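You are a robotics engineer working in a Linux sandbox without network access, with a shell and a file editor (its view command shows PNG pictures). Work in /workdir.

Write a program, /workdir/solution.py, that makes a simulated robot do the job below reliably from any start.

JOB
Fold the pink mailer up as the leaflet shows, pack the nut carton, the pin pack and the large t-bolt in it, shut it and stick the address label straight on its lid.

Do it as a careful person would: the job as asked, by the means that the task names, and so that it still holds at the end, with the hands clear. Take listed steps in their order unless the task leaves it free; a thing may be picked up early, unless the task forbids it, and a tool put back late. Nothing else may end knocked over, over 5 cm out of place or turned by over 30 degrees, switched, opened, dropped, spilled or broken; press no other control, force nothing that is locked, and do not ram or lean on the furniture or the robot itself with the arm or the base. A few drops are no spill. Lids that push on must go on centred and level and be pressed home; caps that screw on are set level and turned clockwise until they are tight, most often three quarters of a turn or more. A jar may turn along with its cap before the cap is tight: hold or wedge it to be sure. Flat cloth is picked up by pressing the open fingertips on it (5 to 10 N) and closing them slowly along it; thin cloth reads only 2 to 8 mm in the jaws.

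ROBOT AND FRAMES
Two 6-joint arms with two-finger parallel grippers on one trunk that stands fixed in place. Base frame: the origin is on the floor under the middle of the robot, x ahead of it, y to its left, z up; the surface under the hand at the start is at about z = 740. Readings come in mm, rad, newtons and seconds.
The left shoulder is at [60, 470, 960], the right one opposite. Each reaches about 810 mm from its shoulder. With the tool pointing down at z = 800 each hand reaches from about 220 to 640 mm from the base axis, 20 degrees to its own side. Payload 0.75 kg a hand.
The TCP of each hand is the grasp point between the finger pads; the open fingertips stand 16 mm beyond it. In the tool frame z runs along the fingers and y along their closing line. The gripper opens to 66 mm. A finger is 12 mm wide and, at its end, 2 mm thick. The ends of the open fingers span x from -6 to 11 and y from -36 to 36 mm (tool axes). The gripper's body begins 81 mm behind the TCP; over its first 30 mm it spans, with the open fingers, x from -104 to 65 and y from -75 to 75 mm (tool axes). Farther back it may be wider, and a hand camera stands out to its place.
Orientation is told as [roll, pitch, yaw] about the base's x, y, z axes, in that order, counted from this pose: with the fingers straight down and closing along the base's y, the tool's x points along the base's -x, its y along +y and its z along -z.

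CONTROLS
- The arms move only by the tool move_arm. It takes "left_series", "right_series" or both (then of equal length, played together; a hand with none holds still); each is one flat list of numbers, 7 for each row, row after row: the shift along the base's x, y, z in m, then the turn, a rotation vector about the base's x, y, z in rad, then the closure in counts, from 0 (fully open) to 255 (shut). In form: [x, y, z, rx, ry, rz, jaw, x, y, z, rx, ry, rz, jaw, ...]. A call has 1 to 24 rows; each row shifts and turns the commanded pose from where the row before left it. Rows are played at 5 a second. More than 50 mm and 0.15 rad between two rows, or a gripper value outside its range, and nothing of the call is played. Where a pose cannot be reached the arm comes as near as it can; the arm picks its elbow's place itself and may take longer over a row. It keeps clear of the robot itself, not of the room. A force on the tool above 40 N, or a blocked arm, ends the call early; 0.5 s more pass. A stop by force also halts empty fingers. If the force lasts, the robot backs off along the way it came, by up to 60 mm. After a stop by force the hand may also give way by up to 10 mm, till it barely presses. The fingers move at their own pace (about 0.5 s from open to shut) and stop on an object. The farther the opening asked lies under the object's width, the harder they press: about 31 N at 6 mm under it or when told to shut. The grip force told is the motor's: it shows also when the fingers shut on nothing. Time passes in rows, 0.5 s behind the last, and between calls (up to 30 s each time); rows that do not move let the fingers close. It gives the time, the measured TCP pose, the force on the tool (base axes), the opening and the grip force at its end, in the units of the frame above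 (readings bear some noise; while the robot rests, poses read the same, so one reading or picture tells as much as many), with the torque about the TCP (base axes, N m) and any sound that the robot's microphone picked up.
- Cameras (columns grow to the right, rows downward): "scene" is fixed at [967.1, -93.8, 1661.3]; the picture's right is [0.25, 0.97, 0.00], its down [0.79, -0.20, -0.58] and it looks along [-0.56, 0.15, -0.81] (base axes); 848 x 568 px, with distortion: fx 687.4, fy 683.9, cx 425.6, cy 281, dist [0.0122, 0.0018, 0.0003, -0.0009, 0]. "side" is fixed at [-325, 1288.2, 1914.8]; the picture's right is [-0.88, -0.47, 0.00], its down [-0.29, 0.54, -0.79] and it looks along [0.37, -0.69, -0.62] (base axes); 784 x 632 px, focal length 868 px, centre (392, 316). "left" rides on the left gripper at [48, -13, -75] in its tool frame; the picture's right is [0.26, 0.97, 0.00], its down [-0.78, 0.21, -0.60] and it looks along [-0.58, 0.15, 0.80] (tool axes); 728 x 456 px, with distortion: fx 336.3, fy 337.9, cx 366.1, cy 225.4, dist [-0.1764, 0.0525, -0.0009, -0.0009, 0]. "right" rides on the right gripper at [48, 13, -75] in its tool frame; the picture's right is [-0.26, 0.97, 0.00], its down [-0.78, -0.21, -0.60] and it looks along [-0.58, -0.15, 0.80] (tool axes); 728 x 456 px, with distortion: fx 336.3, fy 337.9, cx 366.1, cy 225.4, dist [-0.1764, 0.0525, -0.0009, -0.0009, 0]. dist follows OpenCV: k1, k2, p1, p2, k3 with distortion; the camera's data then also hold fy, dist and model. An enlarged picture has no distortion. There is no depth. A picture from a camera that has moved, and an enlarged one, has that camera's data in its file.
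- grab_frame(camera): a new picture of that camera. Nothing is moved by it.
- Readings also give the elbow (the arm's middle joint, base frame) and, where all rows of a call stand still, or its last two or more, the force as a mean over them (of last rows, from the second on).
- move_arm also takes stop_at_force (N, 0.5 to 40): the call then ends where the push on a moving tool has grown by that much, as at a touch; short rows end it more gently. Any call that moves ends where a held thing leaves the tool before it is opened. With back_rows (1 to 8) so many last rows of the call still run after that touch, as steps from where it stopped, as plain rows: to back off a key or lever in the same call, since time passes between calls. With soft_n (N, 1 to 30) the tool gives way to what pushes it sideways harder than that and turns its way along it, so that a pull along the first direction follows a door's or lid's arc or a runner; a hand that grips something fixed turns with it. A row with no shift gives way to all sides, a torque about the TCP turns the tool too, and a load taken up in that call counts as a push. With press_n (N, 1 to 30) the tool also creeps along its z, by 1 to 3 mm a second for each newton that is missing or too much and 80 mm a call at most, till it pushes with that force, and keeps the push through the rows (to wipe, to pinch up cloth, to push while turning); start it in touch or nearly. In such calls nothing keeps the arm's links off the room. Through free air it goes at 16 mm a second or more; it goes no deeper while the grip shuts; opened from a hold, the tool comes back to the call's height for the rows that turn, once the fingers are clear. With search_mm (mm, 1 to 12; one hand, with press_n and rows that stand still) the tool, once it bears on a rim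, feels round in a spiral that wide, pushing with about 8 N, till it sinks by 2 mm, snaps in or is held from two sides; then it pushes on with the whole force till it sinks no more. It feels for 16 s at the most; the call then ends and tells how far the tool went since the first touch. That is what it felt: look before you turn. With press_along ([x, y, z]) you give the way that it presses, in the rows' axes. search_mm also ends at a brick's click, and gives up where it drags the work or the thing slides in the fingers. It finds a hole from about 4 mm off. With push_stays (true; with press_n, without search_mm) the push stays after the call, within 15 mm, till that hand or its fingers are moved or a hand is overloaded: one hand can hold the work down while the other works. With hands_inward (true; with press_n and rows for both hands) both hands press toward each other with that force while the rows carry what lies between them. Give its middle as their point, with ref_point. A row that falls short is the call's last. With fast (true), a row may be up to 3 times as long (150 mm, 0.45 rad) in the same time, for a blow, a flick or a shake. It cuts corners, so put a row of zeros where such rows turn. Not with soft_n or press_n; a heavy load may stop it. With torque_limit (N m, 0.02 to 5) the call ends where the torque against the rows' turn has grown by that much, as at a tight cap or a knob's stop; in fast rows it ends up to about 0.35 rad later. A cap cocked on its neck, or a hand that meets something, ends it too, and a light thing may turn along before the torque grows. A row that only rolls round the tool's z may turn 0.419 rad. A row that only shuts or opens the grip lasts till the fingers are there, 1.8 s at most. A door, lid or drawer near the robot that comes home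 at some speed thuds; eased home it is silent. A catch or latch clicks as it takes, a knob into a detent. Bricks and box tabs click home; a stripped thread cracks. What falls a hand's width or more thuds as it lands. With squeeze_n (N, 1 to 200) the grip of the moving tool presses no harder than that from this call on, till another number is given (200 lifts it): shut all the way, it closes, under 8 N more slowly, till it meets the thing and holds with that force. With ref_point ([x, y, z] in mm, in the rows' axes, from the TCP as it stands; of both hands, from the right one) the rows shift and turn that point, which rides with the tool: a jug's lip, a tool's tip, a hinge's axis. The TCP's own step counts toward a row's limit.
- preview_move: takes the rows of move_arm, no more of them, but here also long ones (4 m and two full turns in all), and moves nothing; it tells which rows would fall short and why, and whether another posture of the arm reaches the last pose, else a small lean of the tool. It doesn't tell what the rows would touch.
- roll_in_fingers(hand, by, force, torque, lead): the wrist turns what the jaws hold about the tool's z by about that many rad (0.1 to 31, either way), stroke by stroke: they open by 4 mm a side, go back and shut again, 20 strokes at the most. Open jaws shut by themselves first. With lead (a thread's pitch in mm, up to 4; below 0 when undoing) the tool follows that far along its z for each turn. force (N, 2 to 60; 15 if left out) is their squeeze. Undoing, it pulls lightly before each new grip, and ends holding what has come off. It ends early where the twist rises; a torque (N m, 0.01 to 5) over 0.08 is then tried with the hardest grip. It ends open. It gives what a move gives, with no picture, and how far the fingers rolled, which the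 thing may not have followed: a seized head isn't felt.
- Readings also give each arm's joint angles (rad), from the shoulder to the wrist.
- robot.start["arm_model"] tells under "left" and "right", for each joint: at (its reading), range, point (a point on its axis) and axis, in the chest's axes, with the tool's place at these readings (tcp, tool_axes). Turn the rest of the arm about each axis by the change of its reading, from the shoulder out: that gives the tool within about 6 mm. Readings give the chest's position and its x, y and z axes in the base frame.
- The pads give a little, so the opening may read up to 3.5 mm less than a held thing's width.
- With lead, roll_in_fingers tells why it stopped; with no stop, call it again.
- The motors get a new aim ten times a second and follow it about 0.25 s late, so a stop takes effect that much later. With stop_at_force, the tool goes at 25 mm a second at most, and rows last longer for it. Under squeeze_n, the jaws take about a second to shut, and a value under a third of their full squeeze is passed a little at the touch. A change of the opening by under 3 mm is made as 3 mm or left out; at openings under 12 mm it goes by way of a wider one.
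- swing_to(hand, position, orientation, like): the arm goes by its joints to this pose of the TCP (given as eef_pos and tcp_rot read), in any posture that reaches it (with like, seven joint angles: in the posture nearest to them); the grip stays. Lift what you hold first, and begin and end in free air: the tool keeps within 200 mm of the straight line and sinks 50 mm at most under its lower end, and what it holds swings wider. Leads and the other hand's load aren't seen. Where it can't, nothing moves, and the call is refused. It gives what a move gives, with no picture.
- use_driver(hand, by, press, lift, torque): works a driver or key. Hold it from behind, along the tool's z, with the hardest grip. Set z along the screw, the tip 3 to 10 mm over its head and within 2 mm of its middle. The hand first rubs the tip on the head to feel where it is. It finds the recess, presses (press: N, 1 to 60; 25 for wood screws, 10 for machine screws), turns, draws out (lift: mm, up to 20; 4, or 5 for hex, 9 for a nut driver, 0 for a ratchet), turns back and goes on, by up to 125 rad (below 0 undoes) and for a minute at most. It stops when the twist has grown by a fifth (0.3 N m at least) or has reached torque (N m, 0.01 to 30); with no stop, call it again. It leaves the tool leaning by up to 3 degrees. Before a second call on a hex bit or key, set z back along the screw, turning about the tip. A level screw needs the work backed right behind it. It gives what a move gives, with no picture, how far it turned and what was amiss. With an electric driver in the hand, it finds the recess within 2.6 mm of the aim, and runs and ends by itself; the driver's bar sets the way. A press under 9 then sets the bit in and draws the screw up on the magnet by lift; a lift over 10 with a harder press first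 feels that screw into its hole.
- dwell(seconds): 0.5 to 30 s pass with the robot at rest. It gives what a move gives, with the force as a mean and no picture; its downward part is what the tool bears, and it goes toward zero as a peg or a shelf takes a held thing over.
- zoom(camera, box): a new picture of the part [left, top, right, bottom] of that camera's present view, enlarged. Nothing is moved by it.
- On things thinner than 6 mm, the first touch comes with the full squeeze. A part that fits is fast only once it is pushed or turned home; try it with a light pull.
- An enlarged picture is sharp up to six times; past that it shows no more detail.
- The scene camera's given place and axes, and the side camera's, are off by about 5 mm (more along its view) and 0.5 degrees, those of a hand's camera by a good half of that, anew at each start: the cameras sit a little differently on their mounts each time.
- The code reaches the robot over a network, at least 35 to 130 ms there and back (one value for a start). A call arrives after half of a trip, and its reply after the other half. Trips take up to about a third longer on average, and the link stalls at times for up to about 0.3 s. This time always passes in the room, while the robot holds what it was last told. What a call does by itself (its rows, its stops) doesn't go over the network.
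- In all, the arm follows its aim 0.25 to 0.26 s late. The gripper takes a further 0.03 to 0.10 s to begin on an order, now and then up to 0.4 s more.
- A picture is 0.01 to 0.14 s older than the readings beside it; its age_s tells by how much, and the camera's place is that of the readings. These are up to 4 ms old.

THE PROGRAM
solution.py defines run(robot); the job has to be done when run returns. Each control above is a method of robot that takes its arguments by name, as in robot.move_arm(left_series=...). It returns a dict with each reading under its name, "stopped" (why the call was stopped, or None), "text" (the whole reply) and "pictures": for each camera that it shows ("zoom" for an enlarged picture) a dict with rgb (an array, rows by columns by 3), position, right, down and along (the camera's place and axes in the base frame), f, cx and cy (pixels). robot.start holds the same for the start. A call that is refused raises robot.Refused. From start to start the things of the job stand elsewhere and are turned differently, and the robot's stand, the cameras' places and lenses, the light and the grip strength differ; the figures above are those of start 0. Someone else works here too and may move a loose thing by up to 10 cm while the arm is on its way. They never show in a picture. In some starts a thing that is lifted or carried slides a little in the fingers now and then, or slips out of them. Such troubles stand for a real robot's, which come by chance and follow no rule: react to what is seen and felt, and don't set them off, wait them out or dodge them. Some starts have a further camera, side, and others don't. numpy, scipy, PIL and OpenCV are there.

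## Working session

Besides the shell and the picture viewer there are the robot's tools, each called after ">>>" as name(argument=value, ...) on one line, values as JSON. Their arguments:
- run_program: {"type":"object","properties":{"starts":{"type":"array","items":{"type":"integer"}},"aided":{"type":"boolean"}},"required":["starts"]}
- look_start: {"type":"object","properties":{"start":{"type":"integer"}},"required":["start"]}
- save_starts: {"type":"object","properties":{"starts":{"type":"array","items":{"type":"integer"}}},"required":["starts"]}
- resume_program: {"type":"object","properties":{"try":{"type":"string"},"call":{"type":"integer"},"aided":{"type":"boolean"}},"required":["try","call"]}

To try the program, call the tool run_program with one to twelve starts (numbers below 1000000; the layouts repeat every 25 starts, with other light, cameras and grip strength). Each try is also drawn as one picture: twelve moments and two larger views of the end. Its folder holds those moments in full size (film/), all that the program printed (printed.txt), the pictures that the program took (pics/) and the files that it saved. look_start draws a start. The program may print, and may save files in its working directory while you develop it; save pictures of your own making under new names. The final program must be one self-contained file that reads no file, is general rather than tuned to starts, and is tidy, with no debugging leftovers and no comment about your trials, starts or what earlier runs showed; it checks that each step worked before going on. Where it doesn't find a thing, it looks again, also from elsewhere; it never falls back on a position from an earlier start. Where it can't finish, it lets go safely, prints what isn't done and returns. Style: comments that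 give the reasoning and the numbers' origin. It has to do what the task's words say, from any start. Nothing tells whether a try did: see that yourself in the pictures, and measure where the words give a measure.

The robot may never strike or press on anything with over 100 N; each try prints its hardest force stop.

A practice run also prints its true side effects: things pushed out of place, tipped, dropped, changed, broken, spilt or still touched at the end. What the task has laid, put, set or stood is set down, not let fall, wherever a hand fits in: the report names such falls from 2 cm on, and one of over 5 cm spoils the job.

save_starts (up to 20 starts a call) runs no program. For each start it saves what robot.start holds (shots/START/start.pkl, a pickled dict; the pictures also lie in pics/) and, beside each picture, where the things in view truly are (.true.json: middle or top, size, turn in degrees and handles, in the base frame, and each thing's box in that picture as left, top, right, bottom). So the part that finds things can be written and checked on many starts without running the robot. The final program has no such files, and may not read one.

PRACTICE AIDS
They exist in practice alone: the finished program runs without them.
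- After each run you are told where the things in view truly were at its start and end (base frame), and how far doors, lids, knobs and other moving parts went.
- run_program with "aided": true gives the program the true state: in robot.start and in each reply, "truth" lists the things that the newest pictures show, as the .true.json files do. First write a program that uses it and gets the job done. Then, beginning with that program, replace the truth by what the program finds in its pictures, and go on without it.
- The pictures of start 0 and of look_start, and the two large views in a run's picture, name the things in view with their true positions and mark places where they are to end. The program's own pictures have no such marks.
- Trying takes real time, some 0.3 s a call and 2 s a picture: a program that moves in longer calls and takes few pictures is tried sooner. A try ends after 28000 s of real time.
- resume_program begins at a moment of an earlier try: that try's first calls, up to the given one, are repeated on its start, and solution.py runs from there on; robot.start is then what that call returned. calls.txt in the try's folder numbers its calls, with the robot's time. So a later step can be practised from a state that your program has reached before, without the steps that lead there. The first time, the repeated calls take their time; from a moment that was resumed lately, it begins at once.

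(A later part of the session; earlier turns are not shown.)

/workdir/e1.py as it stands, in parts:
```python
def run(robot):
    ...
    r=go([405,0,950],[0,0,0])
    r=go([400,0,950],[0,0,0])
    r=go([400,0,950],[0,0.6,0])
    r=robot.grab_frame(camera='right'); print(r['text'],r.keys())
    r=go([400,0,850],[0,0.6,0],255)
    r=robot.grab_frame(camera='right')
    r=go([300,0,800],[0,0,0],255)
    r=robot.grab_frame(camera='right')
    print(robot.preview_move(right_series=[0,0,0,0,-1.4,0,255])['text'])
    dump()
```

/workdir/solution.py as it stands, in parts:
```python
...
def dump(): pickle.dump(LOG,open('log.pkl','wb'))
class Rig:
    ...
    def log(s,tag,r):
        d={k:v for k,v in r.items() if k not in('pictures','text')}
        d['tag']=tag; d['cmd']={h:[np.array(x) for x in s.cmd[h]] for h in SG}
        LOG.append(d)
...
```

>>> run_program(starts=[0], aided=true)

```text
start 0: the program ran to its end; ended at 93 s after 65 calls; force stops 2, the hardest at 55 N; side effects: none; picture: runs/007_start0/film.png
truly, at the start (base frame, mm): pink mailer middle [361.0, 2.0, 741.0], turned -93.0 degrees; nut carton middle [427.0, 401.0, 760.0], turned 60.0 degrees; pink mailer inside top [365.0, 2.0, 742.0], turned -93.0 degrees; pin pack middle [395.0, 338.0, 761.0], turned 60.0 degrees; large t-bolt middle [462.0, 461.0, 760.0], turned 60.0 degrees; address label middle [299.0, -318.0, 815.0], turned -76.0 degrees; pink mailer front wall middle [279.0, 7.0, 741.0], turned to 0.0 degrees (shut 90.0, open 0.0); pink mailer right outer wall middle [355.0, -112.0, 741.0], turned to -0.0 degrees (shut 90.0, open 0.0); pink mailer back wall middle [444.0, -2.0, 741.0], turned to -0.0 degrees (shut 90.0, open 0.0); pink mailer right front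 ear middle [275.0, -100.0, 741.0], turned to -0.0 degrees (shut 90.0, open 0.0); pink mailer right wall top middle [353.0, -144.0, 741.0], turned to 0.0 degrees (shut 90.0, open 0.0); pink mailer right back ear middle [436.0, -108.0, 741.0], turned to 0.0 degrees (shut 90.0, open 0.0); pink mailer right inner wall middle [352.0, -174.0, 741.0], turned to 0.0 degrees (shut 90.0, open 0.0); pink mailer left outer wall middle [367.0, 117.0, 741.0], turned to -0.0 degrees (shut 90.0, open 0.0); pink mailer left front ear middle [286.0, 113.0, 741.0], turned to -0.0 degrees (shut 90.0, open 0.0); pink mailer left back ear middle [447.0, 105.0, 741.0], turned to 0.0 degrees (shut 90.0, open 0.0)
truly, at the end (base frame, mm): pink mailer middle [361.0, 2.0, 741.0], turned -93.0 degrees; nut carton middle [427.0, 401.0, 760.0], turned 60.0 degrees; pink mailer inside top [365.0, 2.0, 742.0], turned -93.0 degrees; pin pack middle [395.0, 338.0, 761.0], turned 60.0 degrees; large t-bolt middle [462.0, 461.0, 760.0], turned 60.0 degrees; address label middle [299.0, -318.0, 815.0], turned -76.0 degrees; pink mailer right inner wall middle [352.0, -174.0, 741.0], turned to 0.0 degrees (shut 90.0, open 0.0); pink mailer right wall top middle [353.0, -144.0, 741.0], turned to 0.0 degrees (shut 90.0, open 0.0); pink mailer right outer wall middle [355.0, -112.0, 741.0], turned to -0.0 degrees (shut 90.0, open 0.0); label feeder middle [341.0, -308.0, 777.0], turned -76.0 degrees; pink mailer right front ear middle [275.0, -100.0, 741.0], turned to -0.0 degrees (shut 90.0, open 0.0); pink mailer right back ear middle [436.0, -108.0, 741.0], turned to 0.0 degrees (shut 90.0, open 0.0); pink mailer right lid wing middle [521.0, -105.0, 741.0], turned to 0.0 degrees (shut 90.0, open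 0.0); pink mailer front wall middle [279.0, 7.0, 741.0], turned to 0.0 degrees (shut 90.0, open 0.0); pink mailer back wall middle [444.0, -2.0, 741.0], turned to -0.0 degrees (shut 90.0, open 0.0); pink mailer lid middle [525.0, -6.0, 741.0], turned to 0.0 degrees (shut 90.0, open 0.0)
truly, parts that move: pink mailer front wall turns from 90 (shut) to 0 (open) degrees: 0 at the start, 0 to 0 on the way, 0 at the end; pink mailer right outer wall turns from 90 (shut) to 0 (open) degrees: -0 at the start, -0 to -0 on the way, -0 at the end; pink mailer back wall turns from 90 (shut) to 0 (open) degrees: -0 at the start, -0 to -0 on the way, -0 at the end; pink mailer right front ear turns from 90 (shut) to 0 (open) degrees: -0 at the start, -0 to -0 on the way, -0 at the end; pink mailer right wall top turns from 90 (shut) to 0 (open) degrees: 0 at the start, 0 to 0 on the way, 0 at the end; pink mailer right back ear turns from 90 (shut) to 0 (open) degrees: 0 at the start, 0 to 0 on the way, 0 at the end; pink mailer right inner wall turns from 90 (shut) to 0 (open) degrees: 0 at the start, 0 to 0 on the way, 0 at the end; pink mailer left outer wall turns from 90 (shut) to 0 (open) degrees: -0 at the start, -0 to -0 on the way, -0 at the end
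5.  -12.  383.  -68. -371.] dP [ 4.  16.7 53.3] F [-3.  -2.4  8.1] T [-0.28, 0.01, -0.14] t 84.7
   !  stops so far: 2, the hardest at 55 N
z 730 e [   3.  163.  -15.  420.  -62. -406.] dP [ 3.9 18.5 56.2] F [-4.1 -1.5 11. ] T [-0.56, 0.07, -0.05] t 85.4
   !  stops so far: 2, the hardest at 55 N
z 740 e [  -0.  133.   -5.  323.  -70. -306.] dP [ 1.8 17.4 46.4] F [ 2.6  4.5 -3.4] T [-0.13, -0.11, 0.03] t 86.4
   !  stops so far: 2, the hardest at 55 N
z 750 e [   5.  126.    1.  224.  -80. -208.] dP [ 2.5 15.6 44.7] F [ 3.1  3.2 -3.8] T [-0.04, -0.11, 0.04] t 87.4
   !  stops so far: 2, the hardest at 55 N
z 760 e [   4.  125.    2.  126.  -84. -112.] dP [ 1.6 14.7 44.3] F [ 3.6  2.5 -4.2] T [0.0, -0.1, 0.0] t 88.4
   !  stops so far: 2, the hardest at 55 N
z 770 e [  5. 122.   5.  53. -93. -39.] dP [ 0.4 13.8 43.3] F [ 0.7  1.1 -4.4] T [-0.02, -0.08, 0.03] t 89.3
   !  stops so far: 2, the hardest at 55 N
   !  stopped in row 5 (right hand): the force on the tool changed by as much as was asked; the commanded pose now lies on the row's line, as far along as the tool got
   stopped stopped in row 5 (right hand): the force on the tool changed by as much as was asked; the commanded pose now lies on the row's line, as far along as the tool got
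stop e [  -0.  165.   -8.  544.  -58. -524.] dP [ 4.1 17.8 56.3] F [ 1.2  3.9 -1.6] T [-0.22, -0.01, 0.12] t 91.7
time_s: 91.7
left_eef_pos: [333.4, 252.3, 1078.2]
left_tcp_rot: [0.012, 0.015, -0.002]
left_contact_force: [0.2, 0.3, 0.4]
left_torque: [-0.01, -0.03, 0.01]
left_opening: 66.0
left_gripper_force: 0.1
left_joint angles: [0.672, -0.017, 0.0, 1.532, 0.002, 1.648, 0.668]
left_elbow: [102.0, 436.0, 1261.2]
right_eef_pos: [334.1, -192.2, 786.3]
right_tcp_rot: [0.014, -0.489, 1.04]
right_contact_force: [1.2, 3.9, -1.6]
right_torque: [-0.22, -0.01, 0.12]
right_opening: 0.0
right_gripper_force: 0.1
right_joint angles: [0.707, 0.333, 0.0, 2.297, 1.283, 0.175, -1.578]
right_elbow: [176.9, -370.1, 1223.9]
right joints allow a turn about the tool's z of: [4.712, -1.396]
chest position: [0.0, 0.1, 960.0]
chest axes: [[1.0, 0.0, 0.0], [0.0, 1.0, -0.0001], [0.0, 0.0001, 1.0]]
stops so far: 2, the hardest at 55 N
stopped in row 5 (right hand): the force on the tool changed by as much as was asked; the commanded pose now lies on the row's line, as far along as the tool got
   !  stops so far: 2, the hardest at 55 N
up e [  34.   -3.  -61. -509.   69.  560.] dP [-2.5 -1.6 -4.8] F [-0.3  0.8 -3.3] T [-0.05, -0.09, 0.02] t 92.5
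```

```bash
cd /workdir; d=$(ls -d runs/* | tail -1); head -50 $d/printed.txt
```

```text
[ 447.09 -122.03  851.94]
home e [ 0. -9.  4. -1. -9. -9.] dP [-0.6 -0.4 -4.3] F [7.4 6.3 0.5] T [-0.06, 0.03, -0.05] t 1.6
from 1 e [ 6. 14.  0. -6.  5.  6.] dP [ 2.1 -1.3  8.2] F [0.8 0.9 2.2] T [-0.03, -0.12, 0.09] t 5.2
from -1 e [ -0.  -9. -19. -12.  -1.  -3.] dP [ -5.   -1.2 -11.3] F [-1.5  0.5 -2.6] T [-0.05, 0.13, -0.07] t 8.6
from 1 e [ 8. 17. -1. -7.  1.  9.] dP [ 1.6 -2.5  8.8] F [0.4 1.5 1.6] T [-0.05, -0.11, 0.1] t 12.2
from -1 e [ -1.  -8. -18.  -9.  -4.  -6.] dP [ -5.1  -1.6 -11. ] F [ 0.2 -0.3 -4.2] T [-0.05, 0.14, -0.09] t 15.3
slow from 1 e [ 10.  16.  -5. -10.   6.  16.] dP [ 2.  -3.1  7. ] F [1.6 1.3 2.5] T [-0.02, -0.07, 0.04] t 24.7
 hold e [ 10.  16.  -7. -10.   7.  16.] dP [ 1.6 -3.1  6.5] F [1.4 0.2 1.5] T [-0.04, -0.08, 0.04] t 26.5
slow from -1 e [  2.  -7. -26. -11.  -0.   6.] dP [ -5.3  -3.3 -13.1] F [ 0.   0.1 -3.2] T [0.01, 0.13, -0.07] t 35.0
 hold e [  2.  -7. -25. -12.   2.   6.] dP [ -4.8  -3.  -12.3] F [-0.5  0.8 -2.8] T [-0.03, 0.13, -0.11] t 36.8
creep 1 e [  8.   1. -22. -11.   9.  12.] dP [-1.1 -4.  -6.6] F [ 1.7  1.  -2.2] T [0.04, -0.08, -0.04] t 37.5
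creep 2 e [ 10.   5. -15.  -8.  11.  15.] dP [ 1.4 -4.1 -2. ] F [5.4 4.2 0.2] T [-0.02, -0.09, 0.05] t 38.3
creep 3 e [ 13.  10. -14. -14.   7.  22.] dP [ 1.6 -5.   0.8] F [5.6 3.2 2.1] T [-0.13, 0.02, 0.12] t 39.1
creep 4 e [ 13.  14. -13. -13.   3.  23.] dP [ 1.1 -5.3  3. ] F [-1.5 -1.2  1. ] T [0.02, -0.15, 0.05] t 39.9
creep 5 e [ 10.  20. -14. -10.  10.  16.] dP [ 1.2 -3.9  6.1] F [1.  0.5 1.5] T [0.06, -0.08, 0.1] t 40.8
creep 6 e [  9.  21. -13.  -9.   8.  11.] dP [ 0.9 -3.3  6.8] F [0.9 0.2 2.3] T [0.07, -0.07, 0.08] t 41.6
creep 7 e [ 10.  23. -15.  -4.  10.  13.] dP [ 1.9 -4.5  7.5] F [1.1 0.  2.6] T [0.01, -0.14, 0.13] t 42.4
creep 8 e [ 12.  20. -13. -10.   6.  20.] dP [ 2.  -4.6  6.6] F [ 1.6 -0.5  2.5] T [-0.01, -0.13, 0.08] t 43.2
j0 from 1 e [ 12.  -1. -19. -19.  10.  15.] dP [ 0.3 -4.3 -6.5] F [6.5 5.7 0.2] T [-0.1, 0.11, 0.0] t 46.6
j0 from -1 e [  4.   3. -26. -12.   7.  17.] dP [-3.7 -3.1 -7.1] F [-2.2 -1.2 -3.7] T [0.07, -0.06, 0.05] t 49.8
j1 from 1 e [  8.  21. -24. -16.  11.  17.] dP [-2.2 -3.8  3.2] F [-3.  -1.8  0.5] T [0.01, 0.09, 0.01] t 53.0
j1 from -1 e [  7.  -6. -27. -13.   9.  15.] dP [ -2.6  -4.2 -12.1] F [ 2.6  2.7 -2.6] T [-0.1, 0.05, 0.02] t 56.2
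j2 from 1 e [  8.  -2. -16. -18.  10.  17.] dP [-0.6 -2.1 -6.1] F [8.4 5.6 1. ] T [0.07, -0.03, -0.04] t 59.0
j2 from -1 e [  8.   4. -39. -17.  14.  18.] dP [ -4.4  -5.5 -11.2] F [-2.7 -2.  -2.7] T [-0.02, 0.09, 0.01] t 61.7
j3 from 1 e [  7.   3. -29. -17.  10.  15.] dP [-3.2 -3.9 -7.8] F [ 0.   1.1 -1.8] T [-0.01, 0.03, -0.09] t 63.8
j3 from -1 e [  7.   4. -28. -18.   6.  15.] dP [-3.7 -4.3 -7.5] F [-3.  -3.1 -2.7] T [0.1, -0.02, -0.04] t 66.2
j4 from 1 e [  8.   5. -28. -13.  13.  17.] dP [-1.9 -4.6 -6.5] F [ 0.  -0.5 -2.6] T [0.05, -0.11, 0.03] t 68.2
j4 from -1 e [  7.   5. -28. -13.   2.  13.] dP [-3.6 -5.4 -6.9] F [-2.7 -1.4 -2. ] T [-0.13, 0.06, 0.01] t 70.6
j5 from 1 e [  8.   6. -27. -10.  11.  17.] dP [-1.9 -4.9 -5.8] F [-0.3 -0.3 -2.2] T [0.03, -0.07, 0.07] t 72.9
j5 from -1 e [  8.   6. -26. -16.   9.  11.] dP [-2.6 -4.  -5.7] F [ 0.3  0.7 -0.4] T [-0.08, 0.07, -0.07] t 74.9
above e [ 18.  29.  -2. -52. -49.  66.] dP [-1.9 -0.8  8.8] F [0.6 1.8 3.3] T [-0.06, 0.1, -0.02] t 77.2
z 770 e [ 11.  59.  -2. -13. -57.  32.] dP [-0.9  5.6 20. ] F [-9.1 -5.5 23.8] T [-0.92, -0.17, -0.44] t 78.4
   !  stops so far: 1, the hardest at 55 N
   !  stopped in row 2 (right hand): the force on the tool passed its limit at 55 N (the readings are from after the stop); the commanded pose is now the measured one
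   stopped stopped in row 2 (right hand): the force on the tool passed its limit at 55 N (the readings are from after the stop); the commanded pose is now the measured one
z 760 e [  7.  89.  -4. 110. -73. -96.] dP [-1.6  8.6 29.6] F [-1.7 -0.5  3.4] T [-0.27, -0.09, -0.16] t 79.4
   !  stops so far: 1, the hardest at 55 N
z 756 e [   6.  100.   -5.  161.  -76. -152.] dP [-1.3  9.8 33.4] F [-0.5 -0.6  2.7] T [-0.04, 0.07, -0.06] t 80.1
   !  stops so far: 1, the hardest at 55 N
z 752 e [   7.  111.   -8.  195.  -75. -182.] dP [-0.5 10.6 37. ] F [-6.5 -6.  15.3] T [-0.64, -0.03, -0.2] t 80.9
   !  stops so far: 1, the hardest at 55 N
z 748 e [   6.  121.   -7.  262.  -74. -254.] dP [ 0.5 12.  40.8] F [-7.7 -7.2 18.7] T [-0.86, -0.11, -0.33] t 81.7
   !  stops so far: 1, the hardest at 55 N
z 744 e [   7.  130.   -9.  286.  -72. -275.] dP [ 1.7 13.3 44.3] F [-12.3 -10.4  26.5] T [-1.2, -0.16, -0.49] t 82.8
   !  stops so far: 2, the hardest at 55 N
   !  stopped in row 1 (right hand): the force on the tool passed its limit at 41 N (the readings are from after the stop); the commanded pose is now the measured one
   stopped stopped in row 1 (right hand): the force on the tool passed its limit at 41 N (the readings are from after the stop); the commanded pose is now the measured one
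z 740 e [   7.  141.   -9.  339.  -72. -329.] dP [ 2.8 15.  48.5] F [-0.6  0.9  2.5] T [-0.09, -0.06, -0.1] t 83.9
   !  stops so far: 2, the hardest at 55 N
z 735 e [   6.  155.  -12.  383.  -68. -371.] dP [ 4.  16.7 53.3] F [-3.  -2.4  8.1] T [-0.28, 0.01, -0.14] t 84.7
```

```bash
cd /workdir
mkdir -p src; cat > src/a_geom.py <<'E'
import cv2
import numpy as np
from scipy.optimize import least_squares
from scipy.spatial.transform import Rotation

# ---------------------------------------------------------------------------------------------
# Geometry. Lengths are in mm and angles in rad. A pose is a pair (point, 3 x 3 matrix of axes).
# ---------------------------------------------------------------------------------------------
TABLE = 740.0
UP = np.array([0.0, 0.0, 1.0])
DOWN_TOOL = np.diag([-1.0, 1.0, -1.0])
SIDE = {'left': 1, 'right': -1}
rad = np.radians


def vec(*x):
    return np.array(x, float)


def unit(v):
    return np.asarray(v, float) / np.linalg.norm(v)


def turn(w):
    return cv2.Rodrigues(np.asarray(w, float))[0]


def turn_of(axes):
    return Rotation.from_matrix(axes).as_rotvec()


def about_x(a):
    c, s = np.cos(a), np.sin(a)
    return np.array([[1, 0, 0], [0, c, -s], [0, s, c]])


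def about_y(a):
    c, s = np.cos(a), np.sin(a)
    return np.array([[c, 0, s], [0, 1, 0], [-s, 0, c]])


def about_z(a):
    c, s = np.cos(a), np.sin(a)
    return np.array([[c, -s, 0], [s, c, 0], [0, 0, 1]])


def tool_axes(along, closing):
    """Axes of a tool whose fingers point `along` and close as nearly along `closing` as they can."""
    z = unit(along)
    y = unit(np.asarray(closing, float) - z * np.dot(closing, z))
    return np.column_stack([np.cross(y, z), y, z])


def wrap(a):
    return (a + np.pi) % (2 * np.pi) - np.pi


# Link lengths and joint ranges are those of robot.start["arm_model"], without its idle third joint.
UPPER_ARM, ELBOW_SET, FOREARM, HAND = 300.0, 60.0, 300.0, 199.7
TIP = 16.0
JOINT_MIN = vec(-3.054, -1.815, 0.035, -3.054, -1.833, -3.054)
JOINT_MAX = vec(3.054, 1.222, 3.107, 3.054, 2.199, 3.054)


def shoulder(hand):
    return vec(60, 470 * SIDE[hand], 960)


def chain(hand, q):
    """Elbow, wrist, TCP, tool axes and Jacobian at the joint angles q."""
    g = -SIDE[hand]
    a0 = about_z(g * q[0])
    a1 = a0 @ about_y(q[1])
    a2 = a1 @ about_y(q[2])
    a3 = a2 @ about_z(g * q[3])
    a4 = a3 @ about_y(q[4])
    a5 = a4 @ about_z(g * q[5])
    root = shoulder(hand)
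    elbow = root + a1 @ vec(ELBOW_SET, 0, UPPER_ARM)
    wrist = elbow + a2[:, 2] * FOREARM
    tcp = wrist + a5[:, 2] * HAND
    spin = np.array([g * UP, a1[:, 1], a2[:, 1], g * a3[:, 2], a4[:, 1], g * a5[:, 2]])
    lever = tcp - np.array([root, root, elbow, wrist, wrist, wrist])
    return elbow, wrist, tcp, a5, np.vstack([np.cross(spin, lever).T, spin.T])


def forward(hand, q):
    return chain(hand, q)[2:4]


def inverse(hand, tcp, axes):
    """Joint angles (elbow up, wrist bent the usual way), or None out of reach."""
    g = -SIDE[hand]
    d = tcp - axes[:, 2] * HAND - shoulder(hand)
    upper, set_angle = np.hypot(ELBOW_SET, UPPER_ARM), np.arctan2(ELBOW_SET, UPPER_ARM)
    c = (d @ d - upper ** 2 - FOREARM ** 2) / (2 * upper * FOREARM)
    if abs(c) > 1:
        return None
    bend, bearing = np.arccos(c), np.arctan2(d[1], d[0])
    q1 = (np.arctan2(np.hypot(d[0], d[1]), d[2]) - set_angle
          - np.arctan2(FOREARM * np.sin(bend), upper + FOREARM * np.cos(bend)))
    q2 = bend + set_angle
    m = (about_z(bearing) @ about_y(q1 + q2)).T @ axes
    return vec(g * bearing, q1, q2, g * np.arctan2(m[1, 2], m[0, 2]),
               np.arccos(np.clip(m[2, 2], -1, 1)), g * np.arctan2(m[2, 1], -m[2, 0]))


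class Camera:
    """A picture with the place, axes (as columns: right, down, along) and lens of its camera."""

    def __init__(self, picture, place=None, axes=None):
        self.picture = picture
        self.rgb = picture['rgb']
        self.place = np.array(picture['position'], float) if place is None else place
        self.axes = np.column_stack([picture[k] for k in ('right', 'down', 'along')]) if axes is None else axes
        self.focal = vec(picture['f'], picture.get('fy', picture['f']))
        self.centre = vec(picture['cx'], picture['cy'])
        self.dist = np.array(picture.get('dist', np.zeros(5)), float)

    def at(self, place, axes):
        return Camera(self.picture, place, axes)

    def nudged(self, x):
        return self.at(self.place + x[:3], turn(x[3:6]) @ self.axes)

    def project(self, points):
        p = (np.asarray(points, float) - self.place) @ self.axes
        depth = np.maximum(p[..., 2], 1e-3)
        x, y = p[..., 0] / depth, p[..., 1] / depth
        k1, k2, p1, p2, k3 = self.dist
        r2 = x * x + y * y
        k = 1 + r2 * (k1 + r2 * (k2 + r2 * k3))
        bent = np.stack([x * k + 2 * p1 * x * y + p2 * (r2 + 2 * x * x),
                         y * k + p1 * (r2 + 2 * y * y) + 2 * p2 * x * y], -1)
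        return bent * self.focal + self.centre

    def shows(self, points, margin=4):
        p = (np.asarray(points, float) - self.place) @ self.axes
        px = self.project(points)
        size = vec(self.rgb.shape[1], self.rgb.shape[0])
        # Beyond 60 degrees off the axis the lens formula no longer holds.
        return ((p[..., 2] > 20) & (np.hypot(p[..., 0], p[..., 1]) < 1.75 * p[..., 2])
                & (px >= margin).all(-1) & (px < size - 1 - margin).all(-1))

    def rays(self, pixels):
        k = np.array([[self.focal[0], 0, self.centre[0]], [0, self.focal[1], self.centre[1]], [0, 0, 1]])
        stop = (cv2.TERM_CRITERIA_COUNT, 20, 0)
        xy = cv2.undistortPointsIter(np.asarray(pixels, float).reshape(-1, 1, 2), k, self.dist, None, None, stop)
        return np.column_stack([xy[:, 0], np.ones(len(xy))]) @ self.axes.T

    def on_level(self, pixels, z):
        rays = self.rays(pixels)
        return self.place + rays * ((z - self.place[2]) / rays[:, 2])[:, None]


def sample(image, pixels):
    """Values of a float image at an (n, m, 2) array of pixel places; NaN outside."""
    p = np.clip(pixels, -9, 9999).astype(np.float32)
    return cv2.remap(image, p[..., 0], p[..., 1], cv2.INTER_LINEAR,
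                     borderMode=cv2.BORDER_CONSTANT, borderValue=(np.nan,) * 4)

E
cat > src/b_rig.py <<'E'

# ---------------------------------------------------------------------------------------------
# The arms. All poses from here on are true poses of the point between the fingertips.
# ---------------------------------------------------------------------------------------------
class Trouble(Exception):
    """A step cannot be done or did not work."""


PLAY = vec(4, 13, 11, 2, 4, 4) / 1000
STIFFNESS = vec(43, 265, 227, 10, 37, 10.4) * 1000
OPEN, SHUT = 0, 255


def jaw_for(opening):
    return float(np.clip(255 * (1 - opening / 66), 0, 255))


class Way:
    """A waypoint: fingertip place, tool axes, jaw order and the force that the tips are to exert."""

    def __init__(self, tip=None, axes=None, jaw=None, push=None):
        self.tip, self.axes, self.jaw = tip, axes, jaw
        self.push = np.zeros(3) if push is None else np.asarray(push, float)


class Arm:
    def __init__(self, hand, reply):
        self.hand = hand
        self.offsets, self.shift, self.mount = np.zeros(6), np.zeros(3), np.zeros(6)
        self.play = PLAY.copy()
        self.read(reply)
        self.aim = self.q.copy()
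        self.drag = np.zeros(6)
        self.goal = Way(*self.pose(), OPEN)

    def read(self, reply):
        hand = self.hand
        self.tcp = np.array(reply[hand + '_eef_pos'], float)
        self.tcp_axes = Rotation.from_euler('xyz', reply[hand + '_tcp_rot']).as_matrix() @ DOWN_TOOL
        self.q = np.delete(np.array(reply[hand + '_joint angles'], float), 2)
        self.opening = reply[hand + '_opening']
        self.force = np.array(reply.get(hand + '_mean force', reply[hand + '_contact_force']), float)

    def pose(self, q=None):
        tcp, axes = forward(self.hand, (self.q if q is None else q) + self.offsets)
        return tcp + self.shift + TIP * axes[:, 2], axes

    def joints_for(self, tip, axes):
        q = inverse(self.hand, tip - self.shift - TIP * axes[:, 2], axes)
        return None if q is None else q - self.offsets

    def true_camera(self, camera, state=None):
        q, tcp, tcp_axes = state or (self.q, self.tcp, self.tcp_axes)
        tip, axes = self.pose(q)
        seat = tcp_axes.T @ (camera.place - tcp) - TIP * UP + self.mount[:3]
        return camera.at(tip + axes @ seat, axes @ turn(self.mount[3:]) @ tcp_axes.T @ camera.axes)

    def rows(self, ways):
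        """Rows of move_arm that lead through the waypoints, one each."""
        rows, at = [], self.q.copy()
        for way in ways:
            q = self.joints_for(way.tip, way.axes)
            if q is None or (q < JOINT_MIN).any() or (q > JOINT_MAX).any():
                raise Trouble(f'the {self.hand} hand does not reach {np.round(way.tip)}')
            self.drag = np.clip(self.drag + (q - at) / 0.002, -1, 1)
            at = q
            load = chain(self.hand, q)[4][:3].T @ way.push / STIFFNESS
            aim = q + self.drag * self.play + load
            (p0, a0), (p1, a1) = forward(self.hand, self.aim), forward(self.hand, aim)
            rows.append(np.r_[(p1 - p0) / 1000, turn_of(a1 @ a0.T), way.jaw])
            self.aim = aim
        return rows

    def learn_aim(self):
        seen = self.q + self.drag * self.play
        self.aim += 0.6 * (np.abs(self.drag) > 0.99) * (seen - self.aim)


def between(a, b, t):
    return Way(a.tip + (b.tip - a.tip) * t, turn(turn_of(b.axes @ a.axes.T) * t) @ a.axes, b.jaw,
               a.push + (b.push - a.push) * t)


class Rig:
    def __init__(self, robot):
        self.robot = robot
        self.arms = {hand: Arm(hand, robot.start) for hand in SIDE}
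        self.heard = ''

    def __getitem__(self, hand):
        return self.arms[hand]

    def take(self, reply):
        for arm in self.arms.values():
            arm.read(reply)
        self.reply = reply
        return reply

    def move(self, paths, step=25.0, free=True, rest=0, **options):
        paths = {h: list(p) if isinstance(p, (list, tuple)) else [p] for h, p in paths.items()}
        dense = {h: [] for h in paths}
        last = {h: self[h].goal for h in paths}
        for i in range(max(map(len, paths.values()))):
            ends, count = {}, 1
            for h, path in paths.items():
                a, b = last[h], path[min(i, len(path) - 1)]
                ends[h] = b = Way(a.tip if b.tip is None else np.asarray(b.tip, float),
                                  a.axes if b.axes is None else b.axes, a.jaw if b.jaw is None else b.jaw, b.push)
                count = max(count, np.linalg.norm(b.tip - a.tip) / step,
                            np.linalg.norm(turn_of(b.axes @ a.axes.T)) / min(0.11, step / 120))
            count = int(np.ceil(count - 1e-6))
            for h in paths:
                dense[h] += [between(last[h], ends[h], (k + 1) / count) for k in range(count)]
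            last = ends
        rows = {h: self[h].rows(dense[h] + dense[h][-1:] * rest) for h in paths}
        for h in paths:
            self[h].goal = last[h]
        count = len(next(iter(rows.values())))
        for i in range(0, count, 24):
            series = {h + '_series': np.concatenate(r[i:i + 24]).tolist() for h, r in rows.items()}
            reply = self.take(self.robot.move_arm(**series, **options))
            if reply['stopped']:
                for h in paths:
                    arm = self[h]
                    arm.aim, arm.drag, arm.goal = arm.q.copy(), np.zeros(6), Way(*arm.pose(), arm.goal.jaw)
                return False
        if free:
            for h in paths:
                self[h].learn_aim()
        return True

    def settle(self, hands, within=1.0, tries=3):
        for _ in range(tries):
            off = [h for h in hands if np.linalg.norm(self[h].pose()[0] - self[h].goal.tip) > within]
            if not off:
                return
            self.move({h: Way() for h in off}, rest=1)

    def look(self, name):
        camera = Camera(self.robot.grab_frame(camera=name)['pictures'][name])
        return self[name].true_camera(camera) if name in SIDE else camera

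E
cat > src/c_flat.py <<'E'

# ---------------------------------------------------------------------------------------------
# The flat blank, and calibration of the arms on it.
# ---------------------------------------------------------------------------------------------
CARD = 1.6
CUT_EDGES = [
    [(-111.8, 10.5), (-111.8, 83.5)], [(-110, 83.7), (-108.8, 107), (-94.5, 132.7), (-60, 132.7)],
    [(-54.7, 128), (-54.7, 144)], [(-51.5, 144.5), (-48.3, 204.8), (-38, 204.8)], [(-18, 204.8), (18, 204.8)],
    [(38, 204.8), (48.3, 204.8), (51.5, 144.5)], [(54.7, 144), (54.7, 128)],
    [(60, 132.7), (94.5, 132.7), (108.8, 107), (110, 83.7)],
    [(113.5, 80), (116.5, 92), (124, 103.5), (134, 113), (145, 120.5), (157, 127.3), (193.7, 127.3), (211, 79)],
    [(216.5, 73.5), (246.5, 73.5), (255, 71.8), (262, 67), (266.8, 60), (268.5, 51.5), (268.5, 0)]]


def edge_points(lines, step=3.0):
    points, normals = [], []
    for line in lines:
        for a, b in zip(np.array(line, float), np.array(line[1:], float)):
            length = np.linalg.norm(b - a)
            t = (b - a) / length
            for s in np.linspace(2, length - 2, max(2, int(length / step))):
                points.append(np.r_[a + t * s, 0])
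                normals.append(vec(-t[1], t[0], 0))
    mirror = vec(1, -1, 1)
    return np.vstack([points, points * mirror]), np.vstack([normals, normals * mirror])


OUTLINE, OUTWARD = edge_points(CUT_EDGES)


class Frame:
    """A level frame on the table."""

    def __init__(self, x, y, yaw, z=TABLE):
        self.origin, self.yaw, self.axes = vec(x, y, z), yaw, about_z(yaw)

    def __call__(self, *point):
        return self.origin + np.asarray(point[0] if len(point) == 1 else point, float) @ self.axes.T

    def way(self, *direction):
        return np.asarray(direction[0] if len(direction) == 1 else direction, float) @ self.axes.T

    def local(self, point):
        return (np.asarray(point, float) - self.origin) @ self.axes


def pinkness(rgb):
    f = cv2.GaussianBlur(rgb.astype(np.float32), (0, 0), 0.8)
    r, g, b = f[..., 0], f[..., 1], f[..., 2]
    return 3 * (b - g + 0.25 * (r - g)) / (r + g + b + 40), f.mean(2)


def find_edges(camera, pink, light, points, outward, reach):
    px = camera.project(points)
    t = camera.project(points + np.cross(UP, outward)) - px
    n = np.column_stack([-t[:, 1], t[:, 0]]) / np.linalg.norm(t, axis=1)[:, None]
    n *= np.sign(((camera.project(points + outward) - px) * n).sum(1))[:, None]
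    s = np.arange(-reach - 3, reach + 3.01, 0.5)
    lines = px[:, None] + s[None, :, None] * n[:, None]
    a, l = sample(pink, lines), sample(light, lines)
    drop = a[:, 4:-8] - a[:, 8:-4]
    hidden = np.minimum(l[:, :-12], l[:, 12:]) < 0.45 * np.maximum(l[:, :-12], l[:, 12:])
    drop = np.where(np.isnan(drop) | hidden | ~(a[:, :-12] > 0.02) | ~(a[:, 12:] < 0.02), 0, drop)
    i, k = drop.argmax(1).clip(1, drop.shape[1] - 2), np.arange(len(px))
    y0, y1, y2 = drop[k, i - 1], drop[k, i], drop[k, i + 1]
    off = s[6:-6][i] + 0.5 * np.clip(0.5 * (y0 - y2) / np.minimum(y0 - 2 * y1 + y2, -1e-9), -1, 1)
    found = y1 > 0.08
    return points[found], (px + off[:, None] * n)[found], n[found]


def camera_from_blank(camera, blank):
    pink, light = pinkness(camera.rgb)
    points, outward = blank(OUTLINE + CARD * UP), blank.way(OUTWARD)
    x = np.zeros(6)
    for reach in (40, 26, 12, 6, 4, 3):
        view = camera.nudged(x)
        seen = view.shows(points)
        if seen.sum() < 40:
            return None
        p, px, n = find_edges(view, pink, light, points[seen], outward[seen], reach)
        if len(p) < 40:
            return None
        fit = least_squares(lambda x: np.r_[((camera.nudged(x).project(p) - px) * n).sum(1), x[:3] / 20, x[3:] / 0.08],
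                            x, loss='cauchy', f_scale=max(reach / 6, 0.5), x_scale=[1] * 3 + [0.004] * 3)
        x = fit.x
    hits = (np.abs(fit.fun[:-6]) < 1).sum()
    if hits < 100:
        return None
    spread = np.linalg.inv(fit.jac.T @ fit.jac) * 0.3 ** 2 + np.diag([0.3 ** 2] * 3 + [0.001 ** 2] * 3)
    return camera.nudged(x), np.linalg.cholesky(np.linalg.inv(spread)).T


ERROR_SPREAD = np.r_[rad([2, 0.5, 0.5, 5, 2, 4]), 8, 8, 3, 3, 3, 4, rad([0.4] * 3)]


def fit_arms(rig, views, blank):
    """views: (hand, state, camera as read, camera found, weights)"""
    def apply(x):
        for i, arm in enumerate(rig.arms.values()):
            arm.offsets, arm.shift, arm.mount = np.split(x[15 * i:15 * i + 15] * ERROR_SPREAD, [6, 9])
        return Frame(blank.origin[0] + 20 * x[30], blank.origin[1] + 20 * x[31], blank.yaw + 0.1 * x[32])

    def misfit(x):
        moved, out = apply(x), []
        spin = moved.axes @ blank.axes.T
        for hand, state, told, found, weights in views:
            camera = rig[hand].true_camera(told, state)
            out.append(weights @ np.r_[camera.place - moved(blank.local(found.place)),
                                       turn_of(camera.axes @ (spin @ found.axes).T)])
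        return np.r_[np.ravel(out), x]

    fit = least_squares(misfit, np.zeros(33), loss='soft_l1', f_scale=2)
    return apply(fit.x), np.linalg.norm(fit.fun[:-33].reshape(-1, 6), axis=1)

E
cat > src/z_dev.py <<'E'

import pickle, time, copy
np.set_printoptions(precision=1, suppress=True, linewidth=170)
class Spy:
    """dev wrapper: counts calls, keeps pictures, prints events"""
    def __init__(s, robot):
        s._r=robot; s.start=robot.start; s.Refused=robot.Refused; s.n=0; s.log=[]; s.truth={}; s.t=0; s.tag=''; s.quiet=False
        s._truth(robot.start)
    def _truth(s,r):
        for t in r.get('truth') or []: s.truth[t['name'].replace('pink mailer ','')]=dict(t,call=s.n)
    def __getattr__(s,name):
        f=getattr(s._r,name)
        def g(**k):
            r=f(**k); s.n+=1; s._truth(r); s.t=r.get('time_s',s.t); s.last=r
            for l in r['text'].split('\n'):
                if any(x in l for x in('short','stopped','sound','hear','click','thud','slip','left the')) and name!='preview_move': print('   ! call',s.n,l[:150])
            return r
        return g
def dev_state(rig,**more):
    return dict(arms={h:{k:(dict(v.__dict__) if isinstance(v,Way) else v) for k,v in a.__dict__.items()} for h,a in rig.arms.items()},**more)
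def checkpoint(rig,name,**more):
    spy=rig.robot; print('== checkpoint',name,'call',spy.n,'t',spy.t)
    pickle.dump(dev_state(rig,n=spy.n,**more),open('cp_%s.pkl'%name,'wb'))
def restore(rig,st):
    for h,d in st['arms'].items():
        for k,v in d.items():
            if k=='goal': w=Way(); w.__dict__.update(v); v=w
            setattr(rig[h],k,v)
    rig.robot.n=st['n']
def true_frame(spy):
    m=spy.truth['pink mailer']; return Frame(*m['centre'][:2],rad(m['yaw']+90))
def err(rig,h):
    a=rig[h]; p,R=a.pose(); return '%s dP %s dR %.1f F %s op %.1f'%(h[0],p-a.goal.tip,np.degrees(np.linalg.norm(turn_of(R@a.goal.axes.T))),a.force,a.opening)
def snap(rig,name,point,mm=130,cams=('scene',)):
    spy=rig.robot
    for cam in cams:
        if cam in SIDE: rgb=spy.grab_frame(camera=cam)['pictures'][cam]['rgb']
        else:
            c=Camera(CAMS[cam]); u=c.project(point); h=mm*c.focal[0]/((point-c.place)@c.axes[:,2]); H,W=c.rgb.shape[:2]; w=h*W/H
            l=np.clip(u[0]-w,0,W-2*w);t=np.clip(u[1]-h,0,H-2*h)
            rgb=spy.zoom(camera=cam,box=[int(x) for x in(l,t,l+2*w,t+2*h)])['pictures']['zoom']['rgb']
        cv2.imwrite('s_%03d_%s_%s.jpg'%(spy.n,name,cam),rgb[...,::-1])
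CAMS={}
def angles(spy,fresh=3):
    ab=lambda n:n.replace('right ','R').replace('left ','L').replace(' wall','').replace('wall ','').replace('front','F').replace('back','B').replace(' ear','ear').replace('lid wing','wing')
    m=spy.truth['pink mailer']
    return 'box %s yaw %d tilt %s | '%(m['centre'],m['yaw']+90,m['tilt'])+' '.join('%s=%d'%(ab(n),t['now']) for n,t in sorted(spy.truth.items()) if 'now' in t and t['call']>spy.n-fresh and abs(t['now'])>1.5)
E
cat > build.sh <<'E'
#!/bin/bash
# build.sh exp.py [checkpoint.pkl]
cd /workdir; cat src/[a-y]_*.py src/z_dev.py > solution.py
if [ -n "$2" ]; then python3 -c "
import base64,sys,pickle
b=open('$2','rb').read();print('import base64\nSTATE=pickle.loads(base64.b64decode(%r))'%base64.b64encode(b));print('call',pickle.loads(b)['n'],file=sys.stderr)" >> solution.py; else echo "STATE=None" >> solution.py; fi
cat $1 >> solution.py; python3 -m py_compile solution.py
E
chmod +x build.sh
cat > e5.py <<'E'
def leaning(hand,tip,lean,swing=0.,roll=0.):
    d=tip-shoulder(hand)
    return about_z(np.arctan2(d[1],d[0]))@about_x(swing)@about_y(-lean)@DOWN_TOOL@about_z(roll)
def calibrate(rig,blank):
    views=[]
    for hand,s in SIDE.items():
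        for (u,v,z),lean,swing,roll in[((-40,130,230),.1,0,-.6),((-60,110,150),.45,.3,-.9),((-40,40,140),.35,-.3,0.),((60,100,130),.1,.25,.7),((20,190,130),.55,-.1,.2),((-30,120,210),-.1,-.2,-.3)]:
            tip=blank(u,v*s,z); R=leaning(hand,tip,lean,swing*s,roll*s)
            while True:
                q=rig[hand].joints_for(tip,R)
                if q is not None and q[2]>.55: break
                tip=tip+10*unit(shoulder(hand)-tip)
            rig.move({hand:Way(tip,R,OPEN)},step=35,rest=1)
            arm=rig[hand]; print(err(rig,hand),q)
            told=Camera(rig.robot.grab_frame(camera=hand)['pictures'][hand])
            o=camera_from_blank(told,blank)
            if o: views.append((hand,(arm.q,arm.tcp,arm.tcp_axes),told,*o))
        tip=vec(300,330*s,950); rig.move({hand:Way(tip,leaning(hand,tip,0.),OPEN)},step=35)
    blank,mis=fit_arms(rig,views,blank)
    print(mis,blank.origin,np.degrees(blank.yaw))
    for a in rig.arms.values():
        a.goal=Way(*a.pose(),a.goal.jaw); print(np.degrees(a.offsets),a.shift,a.mount[:3],np.degrees(a.mount[3:]))
    return blank
def run(robot):
    robot=Spy(robot); rig=Rig(robot); CAMS.update(robot.start['pictures'])
    B=calibrate(rig,true_frame(robot))
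    checkpoint(rig,'cal',B=(*B.origin[:2],B.yaw),cams={k:dict(v,rgb=np.zeros(v['rgb'].shape[:2]+(0,),'u1')) for k,v in CAMS.items()})
    data=[]
    for h,s in SIDE.items():
        a=rig[h]; tip=B(0,20*s,0); R=leaning(h,tip,.4)
        rig.move({h:Way(tip+30*UP,R,SHUT)}); print(err(rig,h)); rig.settle([h]); print(err(rig,h))
        for z in(10,5,3,1.6):
            rig.move({h:Way(tip+z*UP)},step=5,rest=1,free=z>4); print(z,err(rig,h))
        ra=unit((tip-shoulder(h))*[1,1,0]); la=np.cross(UP,ra)
        for F in([0,0,-3],[0,0,-6],[0,0,-10],[0,0,-15],[0,0,-20],[0,0,-15],[0,0,-10]):
            rig.move({h:Way(push=F)},rest=2,free=False); print(F,err(rig,h),((a.aim-a.q)*1e3).round(0))
            data.append((h,a.q,a.aim.copy(),a.force,robot.last[h+'_torque']))
        for d in(ra,la):
          for f in(1,2,0,-1,-2,0):
            rig.move({h:Way(push=d*f-15*UP)},rest=2,free=False); print(d*f,err(rig,h),((a.aim-a.q)*1e3).round(0))
            data.append((h,a.q,a.aim.copy(),a.force,robot.last[h+'_torque']))
        rig.move({h:Way(tip+60*UP)});print(err(rig,h))
        tip=vec(300,330*s,950); rig.move({h:Way(tip,leaning(h,tip,0.),OPEN)},step=35)
    pickle.dump(data,open('data.pkl','wb'))
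E
./build.sh e5.py
```

```text
(no output)
```

>>> run_program(starts=[0], aided=true)

```text
start 0: the program ran to its end; ended at 105 s after 82 calls; force stops 0; side effects: none; picture: runs/008_start0/film.png
truly, at the start (base frame, mm): pink mailer middle [361.0, 2.0, 741.0], turned -93.0 degrees; nut carton middle [427.0, 401.0, 760.0], turned 60.0 degrees; pink mailer inside top [365.0, 2.0, 742.0], turned -93.0 degrees; pin pack middle [395.0, 338.0, 761.0], turned 60.0 degrees; large t-bolt middle [462.0, 461.0, 760.0], turned 60.0 degrees; address label middle [299.0, -318.0, 815.0], turned -76.0 degrees; pink mailer front wall middle [279.0, 7.0, 741.0], turned to 0.0 degrees (shut 90.0, open 0.0); pink mailer right outer wall middle [355.0, -112.0, 741.0], turned to -0.0 degrees (shut 90.0, open 0.0); pink mailer back wall middle [444.0, -2.0, 741.0], turned to -0.0 degrees (shut 90.0, open 0.0); pink mailer right front ear middle [275.0, -100.0, 741.0], turned to -0.0 degrees (shut 90.0, open 0.0); pink mailer right wall top middle [353.0, -144.0, 741.0], turned to 0.0 degrees (shut 90.0, open 0.0); pink mailer right back ear middle [436.0, -108.0, 741.0], turned to 0.0 degrees (shut 90.0, open 0.0); pink mailer right inner wall middle [352.0, -174.0, 741.0], turned to 0.0 degrees (shut 90.0, open 0.0); pink mailer left outer wall middle [367.0, 117.0, 741.0], turned to -0.0 degrees (shut 90.0, open 0.0); pink mailer left front ear middle [286.0, 113.0, 741.0], turned to -0.0 degrees (shut 90.0, open 0.0); pink mailer left back ear middle [447.0, 105.0, 741.0], turned to 0.0 degrees (shut 90.0, open 0.0)
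truly, at the end (base frame, mm): pink mailer middle [355.0, 4.0, 741.0], turned -93.0 degrees; nut carton middle [427.0, 401.0, 760.0], turned 60.0 degrees; pink mailer inside top [359.0, 3.0, 742.0], turned -93.0 degrees; pin pack middle [395.0, 338.0, 761.0], turned 60.0 degrees; large t-bolt middle [462.0, 461.0, 760.0], turned 60.0 degrees; address label middle [299.0, -318.0, 815.0], turned -76.0 degrees; label feeder middle [341.0, -308.0, 777.0], turned -76.0 degrees; sample board middle [427.0, 401.0, 749.0], turned 60.0 degrees; pink mailer left inner wall middle [364.0, 180.0, 741.0], turned to -0.0 degrees (shut 90.0, open 0.0); pink mailer right inner wall middle [346.0, -173.0, 741.0], turned to 0.0 degrees (shut 90.0, open 0.0); pink mailer left wall top middle [363.0, 150.0, 741.0], turned to -0.0 degrees (shut 90.0, open 0.0); pink mailer right wall top middle [347.0, -143.0, 741.0], turned to 0.0 degrees (shut 90.0, open 0.0); pink mailer left front ear middle [280.0, 114.0, 741.0], turned to 0.0 degrees (shut 90.0, open 0.0); pink mailer left outer wall middle [361.0, 118.0, 741.0], turned to 0.0 degrees (shut 90.0, open 0.0); pink mailer right outer wall middle [349.0, -111.0, 741.0], turned to -0.0 degrees (shut 90.0, open 0.0); pink mailer right front ear middle [269.0, -99.0, 741.0], turned to 0.0 degrees (shut 90.0, open 0.0)
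truly, parts that move: pink mailer front wall turns from 90 (shut) to 0 (open) degrees: 0 at the start, 0 to 0.1 on the way, 0.1 at the end; pink mailer right outer wall turns from 90 (shut) to 0 (open) degrees: -0 at the start, -0 to -0 on the way, -0 at the end; pink mailer back wall turns from 90 (shut) to 0 (open) degrees: -0 at the start, -0 to -0 on the way, 0 at the end; pink mailer right front ear turns from 90 (shut) to 0 (open) degrees: -0 at the start, -0 to -0 on the way, 0 at the end; pink mailer right wall top turns from 90 (shut) to 0 (open) degrees: 0 at the start, 0 to 0 on the way, 0 at the end; pink mailer right back ear turns from 90 (shut) to 0 (open) degrees: 0 at the start, 0 to 0 on the way, 0 at the end; pink mailer right inner wall turns from 90 (shut) to 0 (open) degrees: 0 at the start, 0 to 0 on the way, 0 at the end; pink mailer left outer wall turns from 90 (shut) to 0 (open) degrees: -0 at the start, -0 to -0 on the way, 0 at the end
 3.9 -1.4 19.7] op 0.0 [17. 51. 27. -3. 23.  8.]
[-1.7 -1.1  0. ] l dP [ 0.3 -1.4  4.4] dR 0.7 F [ 8.6 -4.3 20.5] op 0.0 [30. 51. 32.  3. 23.  5.]
[ 0.  0. -0.] l dP [ 0.1 -0.6  3.8] dR 0.5 F [ 4.9 -6.8 19.9] op 0.0 [ 5. 51. 30. -8. 23.  5.]
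l dP [-1.3  1.9 -3.4] dR 0.9 F [ 1.4  1.2 -4.3] op 0.0
r dP [-3.5 -3.7 -6.7] dR 0.8 F [-4.  -5.9  2.9] op 0.0
r dP [2.1 0.8 0.8] dR 0.5 F [ 0.6  3.2 -3.8] op 0.0
10 r dP [-0.2 -1.   0. ] dR 0.4 F [-0.3 -0.8  2.9] op 0.0
5 r dP [ 0.1 -0.6  0.5] dR 0.4 F [-4.5 -8.   3.5] op 0.0
3 r dP [0.9 1.4 2.3] dR 0.4 F [-4.9 -6.5  7.1] op 0.0
1.6 r dP [1.8 2.5 3.3] dR 0.8 F [ 1.1 -0.2  5.5] op 0.0
[0, 0, -3] r dP [1.6 2.6 3.2] dR 0.8 F [4.2 6.7 8.4] op 0.0 [ 2. 23. 16.  6. 19. -5.]
[0, 0, -6] r dP [1.7 2.1 4. ] dR 0.7 F [ 3.9  6.4 10.5] op 0.0 [ 3. 31. 20. -3. 22. -1.]
[0, 0, -10] r dP [0.4 1.5 3.2] dR 0.5 F [ 5.5  8.4 13. ] op 0.0 [ 3. 39. 23. -2. 29.  5.]
[0, 0, -15] r dP [0.8 1.3 3.2] dR 0.5 F [ 4.7  6.3 15.9] op 0.0 [ 2. 49. 25.  4. 39.  0.]
[0, 0, -20] r dP [-0.2  0.6  3.9] dR 0.1 F [ 2.9  4.  20.5] op 0.0 [ 1. 61. 28.  3. 38. -3.]
[0, 0, -15] r dP [0.3 0.2 3.9] dR 0.1 F [ 4.   6.3 18.5] op 0.0 [ 0. 51. 28.  7. 19. -6.]
[0, 0, -10] r dP [-0.7  0.1  3.1] dR 0.1 F [ 1.4  3.5 17.1] op 0.0 [-1. 41. 21.  0. 14.  0.]
[ 0.5  0.8 -0. ] r dP [-0.4  0.7  3.9] dR 0.1 F [-1.7 -3.2 19.2] op 0.0 [-2. 51. 14. -3. 14.  7.]
[ 1.1  1.7 -0. ] r dP [-0.4  0.7  3.9] dR 0.1 F [-1.2 -1.5 19.9] op 0.0 [-3. 50. 18. -3.  9.  7.]
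[ 0.  0. -0.] r dP [-0.1 -0.   3.4] dR 0.2 F [ 0.4  2.8 20.4] op 0.0 [-4. 51. 26.  4. 21. -2.]
[-0.5 -0.8  0. ] r dP [-0.8  0.4  3.4] dR 0.1 F [ 1.7  3.2 19.4] op 0.0 [ -6.  52.  23.  10.  26. -14.]
[-1.1 -1.7  0. ] r dP [-0.2  0.1  3.4] dR 0.5 F [-0.5  1.3 19.4] op 0.0 [ -4.  53.  20.   7.  31. -14.]
[ 0.  0. -0.] r dP [-0.  -0.5  3.2] dR 0.6 F [-0.7  0.6 18.6] op 0.0 [-3. 51. 11. -1. 19. -8.]
[-0.8  0.5  0. ] r dP [0.4 0.2 4. ] dR 0.6 F [-1.1 -3.8 18.7] op 0.0 [13. 51. 11.  3. 17. -7.]
[-1.7  1.1  0. ] r dP [-0.4  0.4  3.9] dR 0.5 F [ 2.9 -2.4 20.1] op 0.0 [28. 51. 22.  2. 16.  4.]
[-0.  0.  0.] r dP [-0.6 -0.2  3.2] dR 0.4 F [ 5.6  6.8 20.3] op 0.0 [ 3. 51. 30.  0. 19. -2.]
[ 0.8 -0.5 -0. ] r dP [-0.4  0.2  3.4] dR 0.0 F [ 0.3  4.1 20.1] op 0.0 [-10.  51.  25.  -8.  22.  -3.]
[ 1.7 -1.1 -0. ] r dP [-0.3 -0.3  3.3] dR 0.7 F [-2.7  2.1 19.2] op 0.0 [-26.  51.  20.   1.  20.  -8.]
[-0.  0.  0.] r dP [-0.1 -0.4  3.2] dR 0.2 F [-0.4  0.3 19.8] op 0.0 [-4. 51. 15. 10. 19. -8.]
r dP [ 1.1 -1.  -2.6] dR 0.3 F [-1.4 -0.9 -4. ] op 0.0
```

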